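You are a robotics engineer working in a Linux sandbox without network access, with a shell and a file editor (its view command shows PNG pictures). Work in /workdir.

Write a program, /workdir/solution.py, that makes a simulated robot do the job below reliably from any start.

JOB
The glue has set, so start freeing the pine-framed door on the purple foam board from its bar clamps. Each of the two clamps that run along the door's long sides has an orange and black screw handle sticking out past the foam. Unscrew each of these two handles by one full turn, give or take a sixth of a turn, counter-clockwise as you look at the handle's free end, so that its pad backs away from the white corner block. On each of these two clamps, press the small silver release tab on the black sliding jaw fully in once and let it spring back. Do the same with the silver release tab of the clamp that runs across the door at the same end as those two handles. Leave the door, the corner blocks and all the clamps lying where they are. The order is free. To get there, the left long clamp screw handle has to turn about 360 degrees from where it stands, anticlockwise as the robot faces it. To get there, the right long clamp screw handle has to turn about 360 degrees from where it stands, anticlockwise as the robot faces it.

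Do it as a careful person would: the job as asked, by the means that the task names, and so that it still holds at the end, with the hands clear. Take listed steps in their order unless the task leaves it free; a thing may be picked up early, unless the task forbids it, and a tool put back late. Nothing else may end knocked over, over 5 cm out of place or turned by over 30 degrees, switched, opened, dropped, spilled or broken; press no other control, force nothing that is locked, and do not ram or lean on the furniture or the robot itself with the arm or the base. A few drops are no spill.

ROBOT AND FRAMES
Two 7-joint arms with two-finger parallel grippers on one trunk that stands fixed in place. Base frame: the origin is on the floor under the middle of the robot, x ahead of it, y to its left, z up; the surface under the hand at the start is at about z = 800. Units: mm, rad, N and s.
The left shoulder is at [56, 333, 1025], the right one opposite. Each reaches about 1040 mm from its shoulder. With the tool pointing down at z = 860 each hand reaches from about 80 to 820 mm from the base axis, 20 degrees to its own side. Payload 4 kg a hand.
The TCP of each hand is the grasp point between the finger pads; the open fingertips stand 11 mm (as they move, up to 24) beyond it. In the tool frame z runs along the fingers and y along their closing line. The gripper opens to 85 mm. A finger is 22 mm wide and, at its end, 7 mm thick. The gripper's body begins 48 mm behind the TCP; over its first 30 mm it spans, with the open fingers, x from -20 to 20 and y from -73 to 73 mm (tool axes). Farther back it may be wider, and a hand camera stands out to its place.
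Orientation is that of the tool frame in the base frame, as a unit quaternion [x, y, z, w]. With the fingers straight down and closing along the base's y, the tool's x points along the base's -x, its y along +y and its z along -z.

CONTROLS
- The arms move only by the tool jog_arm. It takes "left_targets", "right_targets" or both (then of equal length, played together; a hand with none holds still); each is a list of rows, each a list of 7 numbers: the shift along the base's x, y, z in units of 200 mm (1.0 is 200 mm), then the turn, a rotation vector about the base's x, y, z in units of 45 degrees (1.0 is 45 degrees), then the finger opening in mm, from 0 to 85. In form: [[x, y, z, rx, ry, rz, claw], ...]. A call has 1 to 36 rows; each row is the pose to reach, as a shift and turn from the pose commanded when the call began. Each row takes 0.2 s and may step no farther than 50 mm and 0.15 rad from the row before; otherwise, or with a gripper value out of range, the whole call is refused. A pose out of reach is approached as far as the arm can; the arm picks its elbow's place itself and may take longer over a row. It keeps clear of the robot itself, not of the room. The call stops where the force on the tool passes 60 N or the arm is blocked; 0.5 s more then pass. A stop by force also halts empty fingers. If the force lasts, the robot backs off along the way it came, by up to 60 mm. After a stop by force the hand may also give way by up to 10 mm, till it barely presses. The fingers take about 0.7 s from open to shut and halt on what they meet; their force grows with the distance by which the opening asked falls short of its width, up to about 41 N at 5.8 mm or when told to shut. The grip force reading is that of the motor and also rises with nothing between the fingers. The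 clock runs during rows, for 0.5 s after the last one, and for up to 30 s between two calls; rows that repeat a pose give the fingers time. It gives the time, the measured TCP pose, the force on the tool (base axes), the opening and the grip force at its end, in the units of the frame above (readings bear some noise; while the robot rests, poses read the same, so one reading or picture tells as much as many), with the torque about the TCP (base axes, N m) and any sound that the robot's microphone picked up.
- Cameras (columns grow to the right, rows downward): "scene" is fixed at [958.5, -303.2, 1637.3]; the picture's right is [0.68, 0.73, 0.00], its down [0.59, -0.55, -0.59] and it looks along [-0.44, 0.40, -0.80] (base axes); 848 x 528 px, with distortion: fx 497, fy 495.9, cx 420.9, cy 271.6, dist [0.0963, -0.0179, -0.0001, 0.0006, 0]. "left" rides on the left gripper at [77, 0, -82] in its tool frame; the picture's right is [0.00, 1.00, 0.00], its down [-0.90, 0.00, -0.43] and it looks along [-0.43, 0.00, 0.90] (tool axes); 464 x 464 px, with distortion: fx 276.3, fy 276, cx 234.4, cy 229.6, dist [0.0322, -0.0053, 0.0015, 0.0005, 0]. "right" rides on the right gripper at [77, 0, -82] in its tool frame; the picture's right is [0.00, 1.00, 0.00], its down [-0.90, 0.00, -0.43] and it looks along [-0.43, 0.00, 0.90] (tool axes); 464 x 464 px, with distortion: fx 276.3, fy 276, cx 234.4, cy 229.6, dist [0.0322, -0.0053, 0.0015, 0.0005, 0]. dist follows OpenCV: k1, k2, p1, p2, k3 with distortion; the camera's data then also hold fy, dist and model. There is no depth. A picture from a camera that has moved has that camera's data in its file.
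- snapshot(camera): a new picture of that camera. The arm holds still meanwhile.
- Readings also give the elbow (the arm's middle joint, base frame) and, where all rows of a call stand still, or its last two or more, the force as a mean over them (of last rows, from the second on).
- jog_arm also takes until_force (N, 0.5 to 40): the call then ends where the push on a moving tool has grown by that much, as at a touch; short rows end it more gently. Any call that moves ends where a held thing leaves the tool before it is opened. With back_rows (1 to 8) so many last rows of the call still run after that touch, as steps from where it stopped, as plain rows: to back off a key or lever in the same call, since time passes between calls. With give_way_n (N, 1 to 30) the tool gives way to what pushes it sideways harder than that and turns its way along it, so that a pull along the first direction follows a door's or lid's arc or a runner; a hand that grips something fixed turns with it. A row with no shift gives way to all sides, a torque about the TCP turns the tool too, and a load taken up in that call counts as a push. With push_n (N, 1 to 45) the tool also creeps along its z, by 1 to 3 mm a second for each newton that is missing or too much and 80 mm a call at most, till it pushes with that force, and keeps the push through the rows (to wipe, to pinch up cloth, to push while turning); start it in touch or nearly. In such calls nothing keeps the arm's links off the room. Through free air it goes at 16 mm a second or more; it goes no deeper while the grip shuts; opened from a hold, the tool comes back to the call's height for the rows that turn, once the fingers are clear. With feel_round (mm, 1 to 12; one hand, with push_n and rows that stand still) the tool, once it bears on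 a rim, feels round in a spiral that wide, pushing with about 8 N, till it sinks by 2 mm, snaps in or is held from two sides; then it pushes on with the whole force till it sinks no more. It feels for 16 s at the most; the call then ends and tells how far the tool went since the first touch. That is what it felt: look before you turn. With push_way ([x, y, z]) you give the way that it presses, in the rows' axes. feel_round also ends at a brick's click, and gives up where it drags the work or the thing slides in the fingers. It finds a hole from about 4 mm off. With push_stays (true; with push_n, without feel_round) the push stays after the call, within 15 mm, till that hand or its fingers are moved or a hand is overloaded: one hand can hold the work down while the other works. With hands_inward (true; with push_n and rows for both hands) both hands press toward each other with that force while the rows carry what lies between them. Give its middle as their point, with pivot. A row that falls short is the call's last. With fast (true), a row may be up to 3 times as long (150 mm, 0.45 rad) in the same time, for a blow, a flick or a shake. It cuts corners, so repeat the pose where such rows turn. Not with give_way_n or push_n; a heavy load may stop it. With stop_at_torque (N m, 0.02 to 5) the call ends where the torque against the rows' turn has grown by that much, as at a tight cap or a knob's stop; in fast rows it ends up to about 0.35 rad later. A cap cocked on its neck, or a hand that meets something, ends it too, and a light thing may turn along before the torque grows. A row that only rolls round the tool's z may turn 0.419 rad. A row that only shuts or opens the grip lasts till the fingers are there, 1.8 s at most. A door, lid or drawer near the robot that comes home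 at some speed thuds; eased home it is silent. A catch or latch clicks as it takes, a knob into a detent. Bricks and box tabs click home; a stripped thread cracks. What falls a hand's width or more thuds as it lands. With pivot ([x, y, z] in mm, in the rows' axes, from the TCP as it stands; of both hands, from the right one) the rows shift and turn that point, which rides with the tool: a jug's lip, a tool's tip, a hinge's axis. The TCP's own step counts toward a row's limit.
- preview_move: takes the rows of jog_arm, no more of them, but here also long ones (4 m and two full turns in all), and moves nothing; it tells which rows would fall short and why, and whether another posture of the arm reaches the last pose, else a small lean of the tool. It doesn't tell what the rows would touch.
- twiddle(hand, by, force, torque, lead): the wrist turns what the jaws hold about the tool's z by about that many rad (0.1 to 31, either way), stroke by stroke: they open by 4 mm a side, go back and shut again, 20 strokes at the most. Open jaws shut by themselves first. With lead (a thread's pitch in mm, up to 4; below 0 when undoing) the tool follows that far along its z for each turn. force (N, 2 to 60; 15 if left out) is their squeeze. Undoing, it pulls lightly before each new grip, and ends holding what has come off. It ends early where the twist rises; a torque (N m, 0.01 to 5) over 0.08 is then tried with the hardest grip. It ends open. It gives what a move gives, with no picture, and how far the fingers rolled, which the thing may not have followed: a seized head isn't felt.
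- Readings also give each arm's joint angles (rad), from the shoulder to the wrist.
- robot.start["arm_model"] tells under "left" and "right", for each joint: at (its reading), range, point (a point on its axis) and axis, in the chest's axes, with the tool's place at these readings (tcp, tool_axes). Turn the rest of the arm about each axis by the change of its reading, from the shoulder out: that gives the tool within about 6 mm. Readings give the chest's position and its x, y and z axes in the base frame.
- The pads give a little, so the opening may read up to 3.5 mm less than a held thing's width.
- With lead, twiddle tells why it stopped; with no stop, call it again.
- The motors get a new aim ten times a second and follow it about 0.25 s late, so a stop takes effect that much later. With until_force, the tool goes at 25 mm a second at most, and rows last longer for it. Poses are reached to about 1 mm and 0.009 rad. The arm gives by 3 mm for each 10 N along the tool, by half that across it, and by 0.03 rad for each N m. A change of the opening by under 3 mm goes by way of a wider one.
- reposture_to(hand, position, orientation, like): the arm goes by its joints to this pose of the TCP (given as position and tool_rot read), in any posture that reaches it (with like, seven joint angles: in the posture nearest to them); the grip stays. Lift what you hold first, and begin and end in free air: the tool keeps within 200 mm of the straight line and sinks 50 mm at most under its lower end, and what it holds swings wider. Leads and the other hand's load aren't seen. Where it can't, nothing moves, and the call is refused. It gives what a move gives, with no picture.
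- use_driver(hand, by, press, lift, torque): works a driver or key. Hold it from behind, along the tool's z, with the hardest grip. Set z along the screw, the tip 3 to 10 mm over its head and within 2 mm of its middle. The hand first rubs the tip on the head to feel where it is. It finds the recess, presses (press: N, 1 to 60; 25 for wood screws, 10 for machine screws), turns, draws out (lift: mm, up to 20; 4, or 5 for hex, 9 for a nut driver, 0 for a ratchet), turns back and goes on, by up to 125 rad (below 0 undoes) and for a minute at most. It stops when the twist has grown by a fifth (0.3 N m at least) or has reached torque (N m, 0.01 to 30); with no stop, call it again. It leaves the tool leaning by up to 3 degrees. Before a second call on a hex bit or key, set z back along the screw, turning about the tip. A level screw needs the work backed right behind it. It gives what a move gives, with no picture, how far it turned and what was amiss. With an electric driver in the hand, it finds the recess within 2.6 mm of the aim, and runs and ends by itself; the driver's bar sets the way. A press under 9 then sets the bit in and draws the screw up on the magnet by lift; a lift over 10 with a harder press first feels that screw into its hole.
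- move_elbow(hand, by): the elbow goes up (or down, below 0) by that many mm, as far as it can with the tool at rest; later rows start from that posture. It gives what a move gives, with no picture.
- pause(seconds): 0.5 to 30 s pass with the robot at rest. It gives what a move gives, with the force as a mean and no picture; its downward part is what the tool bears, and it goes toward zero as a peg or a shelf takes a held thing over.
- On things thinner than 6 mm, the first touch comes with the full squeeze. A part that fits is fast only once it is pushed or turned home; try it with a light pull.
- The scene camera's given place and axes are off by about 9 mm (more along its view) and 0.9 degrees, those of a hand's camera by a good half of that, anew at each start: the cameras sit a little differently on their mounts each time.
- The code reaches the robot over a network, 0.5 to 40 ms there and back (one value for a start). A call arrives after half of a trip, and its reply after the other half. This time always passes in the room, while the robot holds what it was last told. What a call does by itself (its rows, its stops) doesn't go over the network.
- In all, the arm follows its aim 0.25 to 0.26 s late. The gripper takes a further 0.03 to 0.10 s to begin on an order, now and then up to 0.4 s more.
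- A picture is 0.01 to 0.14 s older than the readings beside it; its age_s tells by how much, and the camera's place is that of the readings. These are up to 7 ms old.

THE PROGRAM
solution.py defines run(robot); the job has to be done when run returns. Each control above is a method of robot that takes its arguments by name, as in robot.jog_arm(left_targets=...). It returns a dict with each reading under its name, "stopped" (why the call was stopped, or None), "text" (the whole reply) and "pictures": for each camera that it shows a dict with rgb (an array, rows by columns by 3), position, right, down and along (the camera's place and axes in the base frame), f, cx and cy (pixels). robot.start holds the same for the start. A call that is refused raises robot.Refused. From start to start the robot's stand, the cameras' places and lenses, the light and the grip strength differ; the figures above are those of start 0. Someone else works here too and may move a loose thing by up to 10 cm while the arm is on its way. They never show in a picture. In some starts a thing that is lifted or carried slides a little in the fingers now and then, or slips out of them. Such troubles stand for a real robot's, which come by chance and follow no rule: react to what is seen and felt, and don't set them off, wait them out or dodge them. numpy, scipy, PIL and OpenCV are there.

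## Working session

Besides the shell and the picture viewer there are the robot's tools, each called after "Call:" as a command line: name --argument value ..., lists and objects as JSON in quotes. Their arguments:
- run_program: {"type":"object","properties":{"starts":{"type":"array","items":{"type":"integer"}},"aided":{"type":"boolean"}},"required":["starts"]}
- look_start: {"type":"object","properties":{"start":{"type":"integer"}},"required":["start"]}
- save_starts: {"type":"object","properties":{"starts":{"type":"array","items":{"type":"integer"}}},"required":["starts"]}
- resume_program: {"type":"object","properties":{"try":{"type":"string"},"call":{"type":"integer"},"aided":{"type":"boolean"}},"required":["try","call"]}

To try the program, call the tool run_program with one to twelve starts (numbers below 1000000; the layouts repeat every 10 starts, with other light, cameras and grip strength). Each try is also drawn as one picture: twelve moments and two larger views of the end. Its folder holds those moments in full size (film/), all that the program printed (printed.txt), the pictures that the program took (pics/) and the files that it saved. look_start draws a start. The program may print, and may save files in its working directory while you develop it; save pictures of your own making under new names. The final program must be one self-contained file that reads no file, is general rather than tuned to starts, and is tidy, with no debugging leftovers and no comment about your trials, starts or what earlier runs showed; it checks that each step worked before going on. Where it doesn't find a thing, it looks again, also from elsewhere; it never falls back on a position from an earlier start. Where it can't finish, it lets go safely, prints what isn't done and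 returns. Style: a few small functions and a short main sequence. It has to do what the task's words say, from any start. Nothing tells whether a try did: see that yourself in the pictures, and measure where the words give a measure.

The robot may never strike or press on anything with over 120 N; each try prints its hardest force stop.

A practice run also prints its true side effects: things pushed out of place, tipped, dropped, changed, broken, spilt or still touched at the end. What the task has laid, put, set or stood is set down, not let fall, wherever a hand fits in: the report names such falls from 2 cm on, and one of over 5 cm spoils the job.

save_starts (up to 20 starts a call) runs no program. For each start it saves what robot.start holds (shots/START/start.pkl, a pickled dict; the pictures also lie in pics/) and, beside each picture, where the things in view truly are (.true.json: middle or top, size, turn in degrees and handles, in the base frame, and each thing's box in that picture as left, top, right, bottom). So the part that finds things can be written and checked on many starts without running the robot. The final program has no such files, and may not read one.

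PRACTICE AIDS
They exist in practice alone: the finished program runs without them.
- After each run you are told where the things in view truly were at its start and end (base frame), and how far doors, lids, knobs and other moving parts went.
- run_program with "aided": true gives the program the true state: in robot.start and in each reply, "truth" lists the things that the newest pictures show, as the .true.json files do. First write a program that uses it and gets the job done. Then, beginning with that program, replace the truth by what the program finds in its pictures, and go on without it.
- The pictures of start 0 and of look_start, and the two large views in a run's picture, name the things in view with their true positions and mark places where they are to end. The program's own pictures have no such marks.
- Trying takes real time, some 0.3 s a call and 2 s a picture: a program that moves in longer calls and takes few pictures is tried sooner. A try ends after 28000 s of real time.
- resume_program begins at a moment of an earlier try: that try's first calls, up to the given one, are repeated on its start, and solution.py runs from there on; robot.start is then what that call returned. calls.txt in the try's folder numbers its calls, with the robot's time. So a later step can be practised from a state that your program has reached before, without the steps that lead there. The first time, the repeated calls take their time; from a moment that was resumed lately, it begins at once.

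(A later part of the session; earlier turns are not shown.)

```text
truly, parts that move: left long clamp screw handle turns from -3888 (shut) to 216 (open) degrees: 0 at the start, -355 to 0 on the way, -355 at the end; right long clamp screw handle turns from -3024 (shut) to 1080 (open) degrees: -0 at the start, -359 to -0 on the way, -359 at the end; left long clamp clutch tab turns from 0 (shut) to 9 (open) degrees: -0 at the start, -0 to 9 on the way, -0 at the end; right long clamp clutch tab turns from 0 (shut) to 9 (open) degrees: -0 at the start, -0 to 9 on the way, -0 at the end; near cross clamp clutch tab turns from 0 (shut) to 9 (open) degrees: -0 at the start, -0 to 9 on the way, -0 at the end; right long clamp sliding jaw slides from 68 (shut) to 1000 (open) mm: 871.4 at the start, 870.1 to 871.4 on the way, 870.3 at the end; right long clamp swivel pad slides from -21 (shut) to 8 (open) mm: -0 at the start, -2.5 to -0 on the way, -2.5 at the end; near cross clamp sliding jaw slides from 68 (shut) to 1000 (open) mm: 458.2 at the start, 457.3 to 458.3 on the way, 457.3 at the end
Both handles are undone and all three tabs pressed.

start 4563: the program ran to its end; ended at 298 s after 166 calls; force stops 0; side effects: none; picture: runs/015_start4563/film.png
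truly, at the start (base frame, mm): left long clamp screw handle middle [651.0, 232.0, 852.0], turned to 0.0 degrees (shut -3888.0, open 216.0); right long clamp screw handle middle [656.0, -77.0, 852.0], turned to -0.0 degrees (shut -3024.0, open 1080.0); left long clamp clutch tab middle [689.0, 267.0, 853.0], turned to -0.0 degrees (shut 0.0, open 9.0); right long clamp clutch tab middle [700.0, -127.0, 853.0], turned to -0.0 degrees (shut 0.0, open 9.0); near cross clamp clutch tab middle [795.0, -193.0, 837.0], turned to -0.0 degrees (shut 0.0, open 9.0); pine scrap middle [590.0, -280.0, 809.0], turned -20.0 degrees; right long clamp sliding jaw middle [715.0, -141.0, 853.0], slid to 871.4 (shut 68.0, open 1000.0); steel nail middle [565.0, 660.0, 846.0], slid to 0.0 (shut -12.0, open 20.0); pine block with nails middle [565.0, 720.0, 819.0], turned -90.0 degrees; battery pack middle [525.0, -406.0, 826.0], turned -90.0 degrees; copper nail middle [565.0, 790.0, 846.0], slid to 0.0 (shut -12.0, open 20.0); right long clamp swivel pad middle [762.0, -85.0, 852.0], slid to -0.0 (shut -21.0, open 8.0); cordless driver middle [618.0, -410.0, 826.0], turned -90.0 degrees; near cross clamp sliding jaw middle [779.0, -178.0, 837.0], slid to 458.2 (shut 68.0, open 1000.0); driver trigger middle [625.0, -422.0, 826.0], slid to -0.0 (shut 0.0, open 8.0); driver direction switch middle [693.0, -387.0, 826.0], slid to 0.0 (shut 0.0, open 14.0)
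truly, at the end (base frame, mm): left long clamp screw handle middle [649.0, 233.0, 852.0], turned to -354.3 degrees (shut -3888.0, open 216.0); right long clamp screw handle middle [653.0, -76.0, 852.0], turned to -358.0 degrees (shut -3024.0, open 1080.0); left long clamp clutch tab middle [689.0, 268.0, 853.0], turned to -0.0 degrees (shut 0.0, open 9.0); right long clamp clutch tab middle [699.0, -127.0, 853.0], turned to -0.0 degrees (shut 0.0, open 9.0); near cross clamp clutch tab middle [795.0, -192.0, 837.0], turned to -0.0 degrees (shut 0.0, open 9.0); battery pack middle [525.0, -406.0, 826.0], turned -90.0 degrees; brass screw middle [555.0, -590.0, 850.0], turned to 0.0 degrees (shut -1800.0, open 2520.0); driver trigger middle [625.0, -422.0, 826.0], slid to -0.0 (shut 0.0, open 8.0); cordless driver middle [618.0, -410.0, 826.0], turned -90.0 degrees; pine block with screws middle [555.0, -650.0, 819.0], turned -90.0 degrees; driver chuck middle [665.0, -490.0, 826.0], turned to 0.0 degrees (shut 0.0, open 360.0); pine scrap middle [590.0, -280.0, 809.0], turned -20.0 degrees; pine block with nails middle [565.0, 720.0, 819.0], turned -90.0 degrees; driver direction switch middle [693.0, -387.0, 826.0], slid to 0.0 (shut 0.0, open 14.0); left long clamp sliding jaw middle [704.0, 285.0, 853.0], slid to 875.9 (shut 68.0, open 1000.0); jig fence middle [743.0, 524.0, 813.0], slid to 0.0 (shut 0.0, open 20.0)
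truly, parts that move: left long clamp screw handle turns from -3888 (shut) to 216 (open) degrees: 0 at the start, -354.3 to 0.3 on the way, -354.3 at the end; right long clamp screw handle turns from -3024 (shut) to 1080 (open) degrees: -0 at the start, -358 to 0.4 on the way, -358 at the end; left long clamp clutch tab turns from 0 (shut) to 9 (open) degrees: -0 at the start, -0 to 9 on the way, -0 at the end; right long clamp clutch tab turns from 0 (shut) to 9 (open) degrees: -0 at the start, -0 to 9 on the way, -0 at the end; near cross clamp clutch tab turns from 0 (shut) to 9 (open) degrees: -0 at the start, -0 to 9 on the way, -0 at the end; right long clamp sliding jaw slides from 68 (shut) to 1000 (open) mm: 871.4 at the start, 871 to 871.6 on the way, 871 at the end; steel nail slides from -12 (shut) to 20 (open) mm: 0 at the start, 0 to 0 on the way, 0 at the end; copper nail slides from -12 (shut) to 20 (open) mm: 0 at the start, 0 to 0 on the way, 0 at the end
Both handles are undone and all three tabs pressed.

start 5674: the program ran to its end; ended at 300 s after 171 calls; force stops 0; side effects: none; picture: runs/015_start5674/film.png
truly, at the start (base frame, mm): left long clamp screw handle middle [701.0, 182.0, 852.0], turned to 0.0 degrees (shut -3888.0, open 216.0); right long clamp screw handle middle [706.0, -127.0, 852.0], turned to -0.0 degrees (shut -3024.0, open 1080.0); left long clamp clutch tab middle [739.0, 217.0, 853.0], turned to -0.0 degrees (shut 0.0, open 9.0); right long clamp clutch tab middle [750.0, -177.0, 853.0], turned to -0.0 degrees (shut 0.0, open 9.0); near cross clamp clutch tab middle [845.0, -243.0, 837.0], turned to -0.0 degrees (shut 0.0, open 9.0); steel nail middle [615.0, 610.0, 846.0], slid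 to 0.0 (shut -12.0, open 20.0); copper nail middle [615.0, 740.0, 846.0], slid to 0.0 (shut -12.0, open 20.0); pine block with nails middle [615.0, 670.0, 819.0], turned -90.0 degrees; pine scrap middle [610.0, 900.0, 809.0], turned -120.0 degrees; sander switch middle [755.0, 709.0, 857.0], slid to 0.0 (shut 0.0, open 16.0); pine scrap middle [640.0, -330.0, 809.0], turned -20.0 degrees; right long clamp sliding jaw middle [765.0, -191.0, 853.0], slid to 871.4 (shut 68.0, open 1000.0); cordless palm sander middle [790.0, 717.0, 855.0], turned -90.0 degrees; battery pack middle [575.0, -456.0, 826.0], turned -90.0 degrees; battery pack middle [790.0, 783.0, 866.0], turned -90.0 degrees; sander pad middle [790.0, 700.0, 808.0], turned to 0.0 degrees (shut 0.0, open 360.0)
truly, at the end (base frame, mm): left long clamp screw handle middle [699.0, 182.0, 852.0], turned to -354.7 degrees (shut -3888.0, open 216.0); right long clamp screw handle middle [704.0, -127.0, 852.0], turned to -354.9 degrees (shut -3024.0, open 1080.0); left long clamp clutch tab middle [739.0, 217.0, 853.0], turned to -0.0 degrees (shut 0.0, open 9.0); right long clamp clutch tab middle [750.0, -177.0, 853.0], turned to -0.0 degrees (shut 0.0, open 9.0); near cross clamp clutch tab middle [845.0, -242.0, 837.0], turned to -0.0 degrees (shut 0.0, open 9.0); battery pack middle [575.0, -456.0, 826.0], turned -90.0 degrees; steel nail middle [615.0, 610.0, 846.0], slid to 0.0 (shut -12.0, open 20.0); brass screw middle [605.0, -640.0, 850.0], turned to 0.0 degrees (shut -1800.0, open 2520.0); driver trigger middle [675.0, -472.0, 826.0], slid to -0.0 (shut 0.0, open 8.0); cordless driver middle [668.0, -460.0, 826.0], turned -90.0 degrees; pine block with nails middle [615.0, 670.0, 819.0], turned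 -90.0 degrees; pine scrap middle [640.0, -330.0, 809.0], turned -20.0 degrees; pine block with screws middle [605.0, -700.0, 819.0], turned -90.0 degrees; driver chuck middle [715.0, -540.0, 826.0], turned to 0.0 degrees (shut 0.0, open 360.0); copper nail middle [615.0, 740.0, 846.0], slid to 0.0 (shut -12.0, open 20.0); driver direction switch middle [743.0, -437.0, 826.0], slid to 0.0 (shut 0.0, open 14.0)
truly, parts that move: left long clamp screw handle turns from -3888 (shut) to 216 (open) degrees: 0 at the start, -354.7 to 0 on the way, -354.7 at the end; right long clamp screw handle turns from -3024 (shut) to 1080 (open) degrees: -0 at the start, -354.9 to 0.3 on the way, -354.9 at the end; left long clamp clutch tab turns from 0 (shut) to 9 (open) degrees: -0 at the start, -0 to 9 on the way, -0 at the end; right long clamp clutch tab turns from 0 (shut) to 9 (open) degrees: -0 at the start, -0 to 9 on the way, -0 at the end; near cross clamp clutch tab turns from 0 (shut) to 9 (open) degrees: -0 at the start, -0 to 9 on the way, -0 at the end; steel nail slides from -12 (shut) to 20 (open) mm: 0 at the start, 0 to 0 on the way, 0 at the end; copper nail slides from -12 (shut) to 20 (open) mm: 0 at the start, 0 to 0 on the way, 0 at the end; sander switch slides from 0 (shut) to 16 (open) mm: 0 at the start, 0 to 0 on the way, 0 at the end
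Both handles are undone and all three tabs pressed.

start 6785: the program ran to its end; ended at 304 s after 170 calls; force stops 0; side effects: none; picture: runs/015_start6785/film.png
truly, at the start (base frame, mm): left long clamp screw handle middle [651.0, 182.0, 852.0], turned to 0.0 degrees (shut -3888.0, open 216.0); right long clamp screw handle middle [656.0, -127.0, 852.0], turned to -0.0 degrees (shut -3024.0, open 1080.0); left long clamp clutch tab middle [689.0, 217.0, 853.0], turned to -0.0 degrees (shut 0.0, open 9.0); right long clamp clutch tab middle [700.0, -177.0, 853.0], turned to -0.0 degrees (shut 0.0, open 9.0); near cross clamp clutch tab middle [795.0, -243.0, 837.0], turned to -0.0 degrees (shut 0.0, open 9.0); steel nail middle [565.0, 610.0, 846.0], slid to 0.0 (shut -12.0, open 20.0); pine scrap middle [590.0, -330.0, 809.0], turned -20.0 degrees; right long clamp sliding jaw middle [715.0, -191.0, 853.0], slid to 871.4 (shut 68.0, open 1000.0); pine block with nails middle [565.0, 670.0, 819.0], turned -90.0 degrees; right long clamp swivel pad middle [762.0, -135.0, 852.0], slid to -0.0 (shut -21.0, open 8.0); battery pack middle [525.0, -456.0, 826.0], turned -90.0 degrees; near cross clamp middle [799.0, -275.0, 837.0], turned -90.0 degrees; near cross clamp sliding jaw middle [779.0, -228.0, 837.0], slid to 458.2 (shut 68.0, open 1000.0); cordless driver middle [618.0, -460.0, 826.0], turned -90.0 degrees; driver trigger middle [625.0, -472.0, 826.0], slid to -0.0 (shut 0.0, open 8.0); corner block middle [834.0, -122.0, 838.0], turned 0.0 degrees
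truly, at the end (base frame, mm): left long clamp screw handle middle [649.0, 182.0, 852.0], turned to -356.8 degrees (shut -3888.0, open 216.0); right long clamp screw handle middle [653.0, -128.0, 852.0], turned to -356.9 degrees (shut -3024.0, open 1080.0); left long clamp clutch tab middle [689.0, 217.0, 853.0], turned to -0.0 degrees (shut 0.0, open 9.0); right long clamp clutch tab middle [700.0, -178.0, 853.0], turned to -0.0 degrees (shut 0.0, open 9.0); near cross clamp clutch tab middle [795.0, -242.0, 837.0], turned to -0.0 degrees (shut 0.0, open 9.0); battery pack middle [525.0, -456.0, 826.0], turned -90.0 degrees; brass screw middle [555.0, -640.0, 850.0], turned to 0.0 degrees (shut -1800.0, open 2520.0); driver trigger middle [625.0, -472.0, 826.0], slid to -0.0 (shut 0.0, open 8.0); cordless driver middle [618.0, -460.0, 826.0], turned -90.0 degrees; pine scrap middle [590.0, -330.0, 809.0], turned -20.0 degrees; pine block with nails middle [565.0, 670.0, 819.0], turned -90.0 degrees; driver chuck middle [665.0, -540.0, 826.0], turned to 0.0 degrees (shut 0.0, open 360.0); pine block with screws middle [555.0, -700.0, 819.0], turned -90.0 degrees; driver direction switch middle [693.0, -437.0, 826.0], slid to 0.0 (shut 0.0, open 14.0); jig fence middle [743.0, 474.0, 813.0], slid to 0.0 (shut 0.0, open 20.0); jig right wing cam middle [763.0, 414.0, 833.0], turned to 0.0 degrees (shut 0.0, open 80.0)
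truly, parts that move: left long clamp screw handle turns from -3888 (shut) to 216 (open) degrees: 0 at the start, -356.9 to 0 on the way, -356.8 at the end; right long clamp screw handle turns from -3024 (shut) to 1080 (open) degrees: -0 at the start, -356.9 to -0 on the way, -356.9 at the end; left long clamp clutch tab turns from 0 (shut) to 9 (open) degrees: -0 at the start, -0 to 9 on the way, -0 at the end; right long clamp clutch tab turns from 0 (shut) to 9 (open) degrees: -0 at the start, -0 to 9 on the way, -0 at the end; near cross clamp clutch tab turns from 0 (shut) to 9 (open) degrees: -0 at the start, -0 to 9 on the way, -0 at the end; steel nail slides from -12 (shut) to 20 (open) mm: 0 at the start, 0 to 0 on the way, 0 at the end; right long clamp sliding jaw slides from 68 (shut) to 1000 (open) mm: 871.4 at the start, 871 to 872.2 on the way, 871.7 at the end; right long clamp swivel pad slides from -21 (shut) to 8 (open) mm: -0 at the start, -2.5 to -0 on the way, -2.5 at the end
Both handles are undone and all three tabs pressed.

start 7896: the program ran to its end; ended at 299 s after 171 calls; force stops 0; side effects: none; picture: runs/015_start7896/film.png
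truly, at the start (base frame, mm): left long clamp screw handle middle [651.0, 232.0, 852.0], turned to 0.0 degrees (shut -3888.0, open 216.0); right long clamp screw handle middle [656.0, -77.0, 852.0], turned to -0.0 degrees (shut -3024.0, open 1080.0); left long clamp clutch tab middle [689.0, 267.0, 853.0], turned to -0.0 degrees (shut 0.0, open 9.0); right long clamp clutch tab middle [700.0, -127.0, 853.0], turned to -0.0 degrees (shut 0.0, open 9.0); near cross clamp clutch tab middle [795.0, -193.0, 837.0], turned to -0.0 degrees (shut 0.0, open 9.0); pine scrap middle [590.0, -280.0, 809.0], turned -20.0 degrees; right long clamp sliding jaw middle [715.0, -142.0, 853.0], slid to 871.4 (shut 68.0, open 1000.0); steel nail middle [565.0, 660.0, 846.0], slid to 0.0 (shut -12.0, open 20.0); battery pack middle [525.0, -406.0, 826.0], turned -90.0 degrees; right long clamp swivel pad middle [762.0, -85.0, 852.0], slid to -0.0 (shut -21.0, open 8.0); pine block with nails middle [565.0, 720.0, 819.0], turned -90.0 degrees; cordless driver middle [618.0, -410.0, 826.0], turned -90.0 degrees; near cross clamp sliding jaw middle [779.0, -178.0, 837.0], slid to 458.2 (shut 68.0, open 1000.0); driver trigger middle [624.0, -422.0, 826.0], slid to -0.0 (shut 0.0, open 8.0); near cross clamp middle [799.0, -225.0, 837.0], turned -90.0 degrees; driver direction switch middle [692.0, -387.0, 826.0], slid to 0.0 (shut 0.0, open 14.0)
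truly, at the end (base frame, mm): left long clamp screw handle middle [648.0, 231.0, 852.0], turned to -356.7 degrees (shut -3888.0, open 216.0); right long clamp screw handle middle [653.0, -77.0, 852.0], turned to -355.4 degrees (shut -3024.0, open 1080.0); left long clamp clutch tab middle [689.0, 266.0, 853.0], turned to -0.0 degrees (shut 0.0, open 9.0); right long clamp clutch tab middle [699.0, -127.0, 853.0], turned to -0.0 degrees (shut 0.0, open 9.0); near cross clamp clutch tab middle [795.0, -192.0, 837.0], turned to -0.0 degrees (shut 0.0, open 9.0); battery pack middle [525.0, -406.0, 826.0], turned -90.0 degrees; brass screw middle [555.0, -590.0, 850.0], turned to 0.0 degrees (shut -1800.0, open 2520.0); driver trigger middle [624.0, -422.0, 826.0], slid to -0.0 (shut 0.0, open 8.0); cordless driver middle [618.0, -410.0, 826.0], turned -90.0 degrees; pine block with screws middle [555.0, -650.0, 819.0], turned -90.0 degrees; driver chuck middle [665.0, -491.0, 826.0], turned to 0.0 degrees (shut 0.0, open 360.0); steel screw middle [555.0, -710.0, 850.0], turned to 0.0 degrees (shut -1800.0, open 2520.0); pine scrap middle [590.0, -280.0, 809.0], turned -20.0 degrees; driver direction switch middle [692.0, -387.0, 826.0], slid to 0.0 (shut 0.0, open 14.0); left long clamp sliding jaw middle [703.0, 283.0, 853.0], slid to 875.9 (shut 68.0, open 1000.0)
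truly, parts that move: left long clamp screw handle turns from -3888 (shut) to 216 (open) degrees: 0 at the start, -356.7 to 0 on the way, -356.7 at the end; right long clamp screw handle turns from -3024 (shut) to 1080 (open) degrees: -0 at the start, -355.4 to -0 on the way, -355.4 at the end; left long clamp clutch tab turns from 0 (shut) to 9 (open) degrees: -0 at the start, -0 to 9 on the way, -0 at the end; right long clamp clutch tab turns from 0 (shut) to 9 (open) degrees: -0 at the start, -0 to 9 on the way, -0 at the end; near cross clamp clutch tab turns from 0 (shut) to 9 (open) degrees: -0 at the start, -0 to 9 on the way, -0 at the end; right long clamp sliding jaw slides from 68 (shut) to 1000 (open) mm: 871.4 at the start, 871.3 to 872.2 on the way, 871.4 at the end; steel nail slides from -12 (shut) to 20 (open) mm: 0 at the start, 0 to 0 on the way, 0 at the end; right long clamp swivel pad slides from -21 (shut) to 8 (open) mm: -0 at the start, -2.5 to -0 on the way, -2.5 at the end
Both handles are undone and all three tabs pressed.

start 8907: the program ran to its end; ended at 300 s after 169 calls; force stops 0; side effects: none; picture: runs/015_start8907/film.png
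truly, at the start (base frame, mm): left long clamp screw handle middle [701.0, 182.0, 852.0], turned to 0.0 degrees (shut -3888.0, open 216.0); right long clamp screw handle middle [706.0, -127.0, 852.0], turned to -0.0 degrees (shut -3024.0, open 1080.0); left long clamp clutch tab middle [739.0, 217.0, 853.0], turned to -0.0 degrees (shut 0.0, open 9.0); right long clamp clutch tab middle [750.0, -177.0, 853.0], turned to -0.0 degrees (shut 0.0, open 9.0); near cross clamp clutch tab middle [845.0, -243.0, 837.0], turned to -0.0 degrees (shut 0.0, open 9.0); pine scrap middle [640.0, -330.0, 809.0], turned -20.0 degrees; battery pack middle [575.0, -456.0, 826.0], turned -90.0 degrees; right long clamp sliding jaw middle [765.0, -192.0, 853.0], slid to 871.4 (shut 68.0, open 1000.0); cordless driver middle [668.0, -460.0, 826.0], turned -90.0 degrees; left long clamp sliding jaw middle [754.0, 234.0, 853.0], slid to 876.5 (shut 68.0, open 1000.0); driver trigger middle [674.0, -472.0, 826.0], slid to -0.0 (shut 0.0, open 8.0); near cross clamp sliding jaw middle [829.0, -228.0, 837.0], slid to 458.2 (shut 68.0, open 1000.0); right long clamp swivel pad middle [812.0, -135.0, 852.0], slid to -0.0 (shut -21.0, open 8.0); left long clamp swivel pad middle [808.0, 176.0, 852.0], slid to 0.0 (shut -27.0, open 2.0); driver chuck middle [715.0, -541.0, 826.0], turned to 0.0 degrees (shut 0.0, open 360.0); near cross clamp middle [849.0, -275.0, 837.0], turned -90.0 degrees
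truly, at the end (base frame, mm): left long clamp screw handle middle [700.0, 185.0, 852.0], turned to -355.4 degrees (shut -3888.0, open 216.0); right long clamp screw handle middle [702.0, -126.0, 852.0], turned to -356.7 degrees (shut -3024.0, open 1080.0); left long clamp clutch tab middle [740.0, 220.0, 853.0], turned to -0.0 degrees (shut 0.0, open 9.0); right long clamp clutch tab middle [749.0, -176.0, 853.0], turned to -0.0 degrees (shut 0.0, open 9.0); near cross clamp clutch tab middle [845.0, -242.0, 837.0], turned to -0.0 degrees (shut 0.0, open 9.0); battery pack middle [575.0, -456.0, 826.0], turned -90.0 degrees; brass screw middle [605.0, -640.0, 850.0], turned to 0.0 degrees (shut -1800.0, open 2520.0); cordless driver middle [668.0, -460.0, 826.0], turned -90.0 degrees; pine block with nails middle [615.0, 670.0, 819.0], turned -90.0 degrees; pine scrap middle [640.0, -330.0, 809.0], turned -20.0 degrees; pine block with screws middle [605.0, -700.0, 819.0], turned -90.0 degrees; jig fence middle [793.0, 474.0, 813.0], slid to 0.0 (shut 0.0, open 20.0); sander switch middle [755.0, 709.0, 857.0], slid to 0.0 (shut 0.0, open 16.0)
truly, parts that move: left long clamp screw handle turns from -3888 (shut) to 216 (open) degrees: 0 at the start, -355.4 to 0 on the way, -355.4 at the end; right long clamp screw handle turns from -3024 (shut) to 1080 (open) degrees: -0 at the start, -356.7 to -0 on the way, -356.7 at the end; left long clamp clutch tab turns from 0 (shut) to 9 (open) degrees: -0 at the start, -0 to 9 on the way, -0 at the end; right long clamp clutch tab turns from 0 (shut) to 9 (open) degrees: -0 at the start, -0 to 9 on the way, -0 at the end; near cross clamp clutch tab turns from 0 (shut) to 9 (open) degrees: -0 at the start, -0 to 9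 on the way, -0 at the end; right long clamp sliding jaw slides from 68 (shut) to 1000 (open) mm: 871.4 at the start, 871.1 to 873.3 on the way, 872.1 at the end; left long clamp sliding jaw slides from 68 (shut) to 1000 (open) mm: 876.5 at the start, 874.9 to 877.2 on the way, 875 at the end; driver trigger slides from 0 (shut) to 8 (open) mm: -0 at the start, -0 to -0 on the way, -0 at the end
Both handles are undone and all three tabs pressed.

start 9018: the program ran to its end; ended at 297 s after 172 calls; force stops 0; side effects: none; picture: runs/015_start9018/film.png
truly, at the start (base frame, mm): left long clamp screw handle middle [651.0, 182.0, 852.0], turned to 0.0 degrees (shut -3888.0, open 216.0); right long clamp screw handle middle [656.0, -127.0, 852.0], turned to -0.0 degrees (shut -3024.0, open 1080.0); left long clamp clutch tab middle [689.0, 217.0, 853.0], turned to -0.0 degrees (shut 0.0, open 9.0); right long clamp clutch tab middle [700.0, -177.0, 853.0], turned to -0.0 degrees (shut 0.0, open 9.0); near cross clamp clutch tab middle [795.0, -243.0, 837.0], turned to -0.0 degrees (shut 0.0, open 9.0); pine scrap middle [590.0, -330.0, 809.0], turned -20.0 degrees; right long clamp sliding jaw middle [715.0, -192.0, 853.0], slid to 871.4 (shut 68.0, open 1000.0); battery pack middle [525.0, -456.0, 826.0], turned -90.0 degrees; right long clamp swivel pad middle [762.0, -135.0, 852.0], slid to -0.0 (shut -21.0, open 8.0); cordless driver middle [618.0, -460.0, 826.0], turned -90.0 degrees; near cross clamp sliding jaw middle [779.0, -228.0, 837.0], slid to 458.2 (shut 68.0, open 1000.0); driver trigger middle [624.0, -472.0, 826.0], slid to -0.0 (shut 0.0, open 8.0); driver direction switch middle [692.0, -437.0, 826.0], slid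 to 0.0 (shut 0.0, open 14.0); near cross clamp middle [799.0, -275.0, 837.0], turned -90.0 degrees; corner block middle [834.0, -122.0, 838.0], turned 0.0 degrees; left long clamp sliding jaw middle [704.0, 234.0, 853.0], slid to 876.5 (shut 68.0, open 1000.0)
truly, at the end (base frame, mm): left long clamp screw handle middle [650.0, 182.0, 852.0], turned to -357.3 degrees (shut -3888.0, open 216.0); right long clamp screw handle middle [653.0, -128.0, 852.0], turned to -356.1 degrees (shut -3024.0, open 1080.0); left long clamp clutch tab middle [690.0, 217.0, 853.0], turned to -0.0 degrees (shut 0.0, open 9.0); right long clamp clutch tab middle [699.0, -178.0, 853.0], turned to -0.0 degrees (shut 0.0, open 9.0); near cross clamp clutch tab middle [795.0, -242.0, 837.0], turned to -0.0 degrees (shut 0.0, open 9.0); battery pack middle [525.0, -456.0, 826.0], turned -90.0 degrees; brass screw middle [555.0, -640.0, 850.0], turned to 0.0 degrees (shut -1800.0, open 2520.0); driver trigger middle [624.0, -472.0, 826.0], slid to -0.0 (shut 0.0, open 8.0); cordless driver middle [618.0, -460.0, 826.0], turned -90.0 degrees; pine scrap middle [590.0, -330.0, 809.0], turned -20.0 degrees; driver chuck middle [665.0, -541.0, 826.0], turned to 0.0 degrees (shut 0.0, open 360.0); pine block with screws middle [555.0, -700.0, 819.0], turned -90.0 degrees; driver direction switch middle [692.0, -437.0, 826.0], slid to 0.0 (shut 0.0, open 14.0); steel screw middle [555.0, -760.0, 850.0], turned to 0.0 degrees (shut -1800.0, open 2520.0); left long clamp sliding jaw middle [705.0, 233.0, 853.0], slid to 875.2 (shut 68.0, open 1000.0)
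truly, parts that move: left long clamp screw handle turns from -3888 (shut) to 216 (open) degrees: 0 at the start, -357.3 to 0 on the way, -357.3 at the end; right long clamp screw handle turns from -3024 (shut) to 1080 (open) degrees: -0 at the start, -356.1 to -0 on the way, -356.1 at the end; left long clamp clutch tab turns from 0 (shut) to 9 (open) degrees: -0 at the start, -0 to 9 on the way, -0 at the end; right long clamp clutch tab turns from 0 (shut) to 9 (open) degrees: -0 at the start, -0 to 9 on the way, -0 at the end; near cross clamp clutch tab turns from 0 (shut) to 9 (open) degrees: -0 at the start, -0 to 9 on the way, -0 at the end; right long clamp sliding jaw slides from 68 (shut) to 1000 (open) mm: 871.4 at the start, 871.4 to 872.8 on the way, 871.7 at the end; right long clamp swivel pad slides from -21 (shut) to 8 (open) mm: -0 at the start, -2.5 to -0 on the way, -2.5 at the end; near cross clamp sliding jaw slides from 68 (shut) to 1000 (open) mm: 458.2 at the start, 457.3 to 458.2 on the way, 457.3 at the end
Both handles are undone and all three tabs pressed.

start 10129: the program ran to its end; ended at 295 s after 172 calls; force stops 0; side effects: none; picture: runs/015_start10129/film.png
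truly, at the start (base frame, mm): left long clamp screw handle middle [651.0, 232.0, 852.0], turned to 0.0 degrees (shut -3888.0, open 216.0); right long clamp screw handle middle [656.0, -77.0, 852.0], turned to -0.0 degrees (shut -3024.0, open 1080.0); left long clamp clutch tab middle [689.0, 267.0, 853.0], turned to -0.0 degrees (shut 0.0, open 9.0); right long clamp clutch tab middle [700.0, -127.0, 853.0], turned to -0.0 degrees (shut 0.0, open 9.0); near cross clamp clutch tab middle [795.0, -193.0, 837.0], turned to -0.0 degrees (shut 0.0, open 9.0); pine scrap middle [590.0, -280.0, 809.0], turned -20.0 degrees; battery pack middle [525.0, -406.0, 826.0], turned -90.0 degrees; right long clamp sliding jaw middle [715.0, -142.0, 853.0], slid to 871.4 (shut 68.0, open 1000.0); left long clamp sliding jaw middle [704.0, 284.0, 853.0], slid to 876.5 (shut 68.0, open 1000.0); cordless driver middle [618.0, -410.0, 826.0], turned -90.0 degrees; driver trigger middle [624.0, -422.0, 826.0], slid to -0.0 (shut 0.0, open 8.0); left long clamp swivel pad middle [758.0, 226.0, 852.0], slid to 0.0 (shut -27.0, open 2.0); near cross clamp sliding jaw middle [779.0, -178.0, 837.0], slid to 458.2 (shut 68.0, open 1000.0); right long clamp swivel pad middle [762.0, -85.0, 852.0], slid to -0.0 (shut -21.0, open 8.0); near cross clamp middle [799.0, -225.0, 837.0], turned -90.0 degrees; driver chuck middle [665.0, -491.0, 826.0], turned to 0.0 degrees (shut 0.0, open 360.0)
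truly, at the end (base frame, mm): left long clamp screw handle middle [650.0, 232.0, 852.0], turned to -355.1 degrees (shut -3888.0, open 216.0); right long clamp screw handle middle [653.0, -78.0, 852.0], turned to -357.2 degrees (shut -3024.0, open 1080.0); left long clamp clutch tab middle [690.0, 267.0, 853.0], turned to -0.0 degrees (shut 0.0, open 9.0); right long clamp clutch tab middle [700.0, -128.0, 853.0], turned to -0.0 degrees (shut 0.0, open 9.0); near cross clamp clutch tab middle [795.0, -191.0, 837.0], turned to -0.0 degrees (shut 0.0, open 9.0); battery pack middle [525.0, -406.0, 826.0], turned -90.0 degrees; brass screw middle [555.0, -590.0, 850.0], turned to 0.0 degrees (shut -1800.0, open 2520.0); driver trigger middle [624.0, -422.0, 826.0], slid to -0.0 (shut 0.0, open 8.0); cordless driver middle [618.0, -410.0, 826.0], turned -90.0 degrees; pine block with screws middle [555.0, -650.0, 819.0], turned -90.0 degrees; pine scrap middle [590.0, -280.0, 809.0], turned -20.0 degrees; pine block with nails middle [565.0, 720.0, 819.0], turned -90.0 degrees; left long clamp sliding jaw middle [704.0, 284.0, 853.0], slid to 876.1 (shut 68.0, open 1000.0); jig fence middle [743.0, 524.0, 813.0], slid to 0.0 (shut 0.0, open 20.0); jig right wing cam middle [763.0, 464.0, 833.0], turned to 0.0 degrees (shut 0.0, open 80.0); jig left wing cam middle [795.0, 559.0, 833.0], turned to 0.0 degrees (shut 0.0, open 80.0)
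truly, parts that move: left long clamp screw handle turns from -3888 (shut) to 216 (open) degrees: 0 at the start, -355.1 to 0 on the way, -355.1 at the end; right long clamp screw handle turns from -3024 (shut) to 1080 (open) degrees: -0 at the start, -357.2 to -0 on the way, -357.2 at the end; left long clamp clutch tab turns from 0 (shut) to 9 (open) degrees: -0 at the start, -0 to 9 on the way, -0 at the end; right long clamp clutch tab turns from 0 (shut) to 9 (open) degrees: -0 at the start, -0 to 9 on the way, -0 at the end; near cross clamp clutch tab turns from 0 (shut) to 9 (open) degrees: -0 at the start, -0 to 9 on the way, -0 at the end; right long clamp sliding jaw slides from 68 (shut) to 1000 (open) mm: 871.4 at the start, 870.7 to 873.6 on the way, 870.9 at the end; left long clamp sliding jaw slides from 68 (shut) to 1000 (open) mm: 876.5 at the start, 876.1 to 878.4 on the way, 876.1 at the end; driver trigger slides from 0 (shut) to 8 (open) mm: -0 at the start, -0 to -0 on the way, -0 at the end
Both handles are undone and all three tabs pressed.
```

```bash
cd /workdir && wc -l solution.py && grep -c DBG solution.py; ls runs | tail -15; ls runs/015_start8907; for d in runs/015_start*; do echo "== $d"; cat $d/printed.txt; done
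```

```text
637 solution.py
0
011_start60
012_start60
013_start58
014_start0
014_start1
015_start10129
015_start1230
015_start2341
015_start3452
015_start4563
015_start5674
015_start6785
015_start7896
015_start8907
015_start9018
calls.txt
film
film.png
pics
printed.txt
solution.py
== runs/015_start10129
Both handles are undone and all three tabs pressed.
== runs/015_start1230
Both handles are undone and all three tabs pressed.
== runs/015_start2341
Both handles are undone and all three tabs pressed.
== runs/015_start3452
Both handles are undone and all three tabs pressed.
== runs/015_start4563
Both handles are undone and all three tabs pressed.
== runs/015_start5674
Both handles are undone and all three tabs pressed.
== runs/015_start6785
Both handles are undone and all three tabs pressed.
== runs/015_start7896
Both handles are undone and all three tabs pressed.
== runs/015_start8907
Both handles are undone and all three tabs pressed.
== runs/015_start9018
Both handles are undone and all three tabs pressed.
```

View /workdir/runs/015_start8907/film.png

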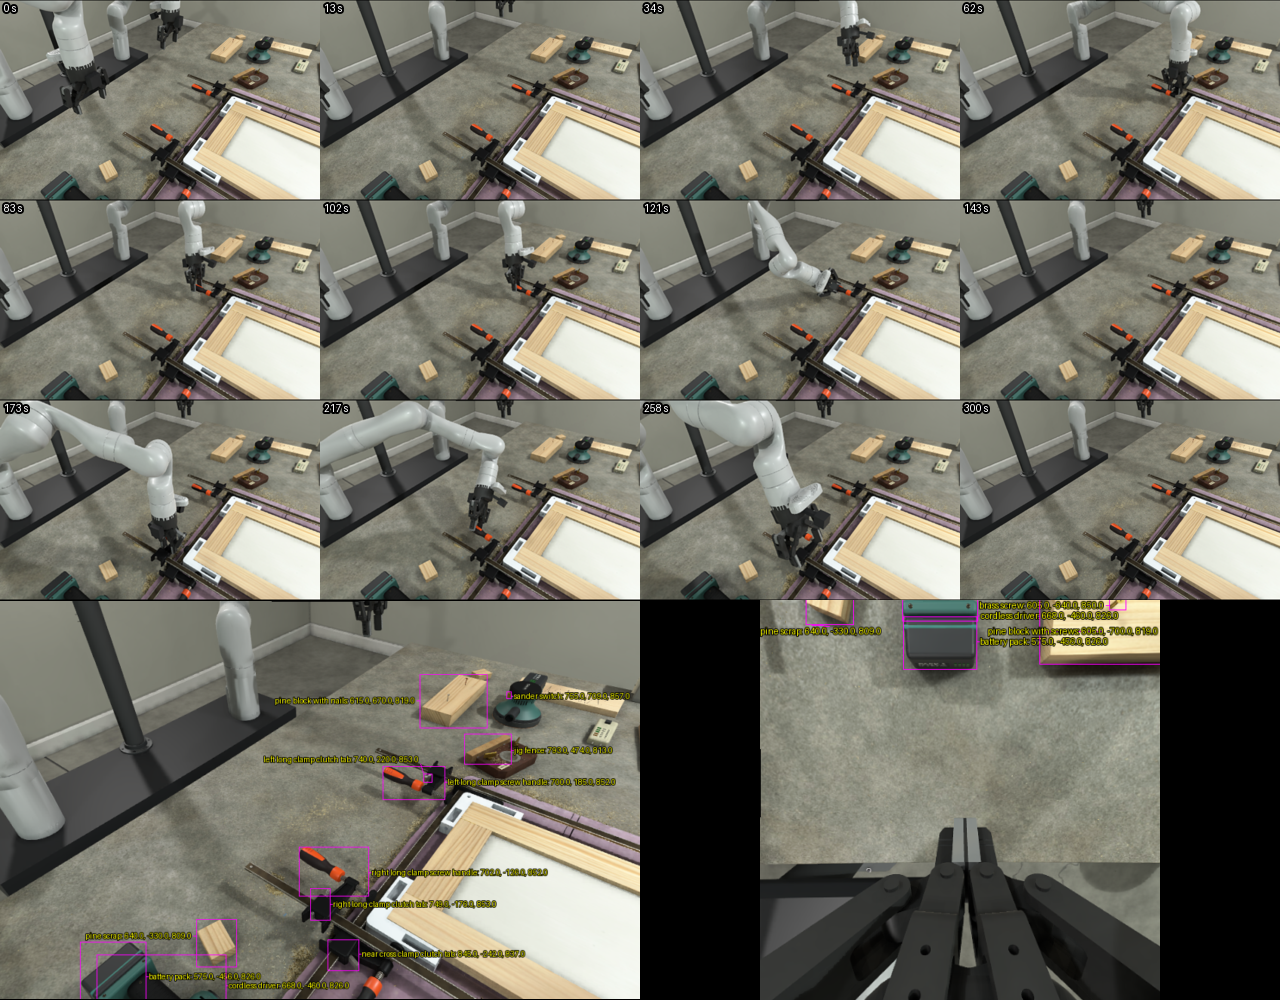

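```bash
cd /workdir && for d in runs/015_start*; do cmp solution.py $d/solution.py && echo "same $d"; done; grep -nE "open\(|truth|imwrite|imread|pickle|np\.load" solution.py; python3 -m py_compile solution.py && echo compiles
```

```text
same runs/015_start10129
same runs/015_start1230
same runs/015_start2341
same runs/015_start3452
same runs/015_start4563
same runs/015_start5674
same runs/015_start6785
same runs/015_start7896
same runs/015_start8907
same runs/015_start9018
compiles
```

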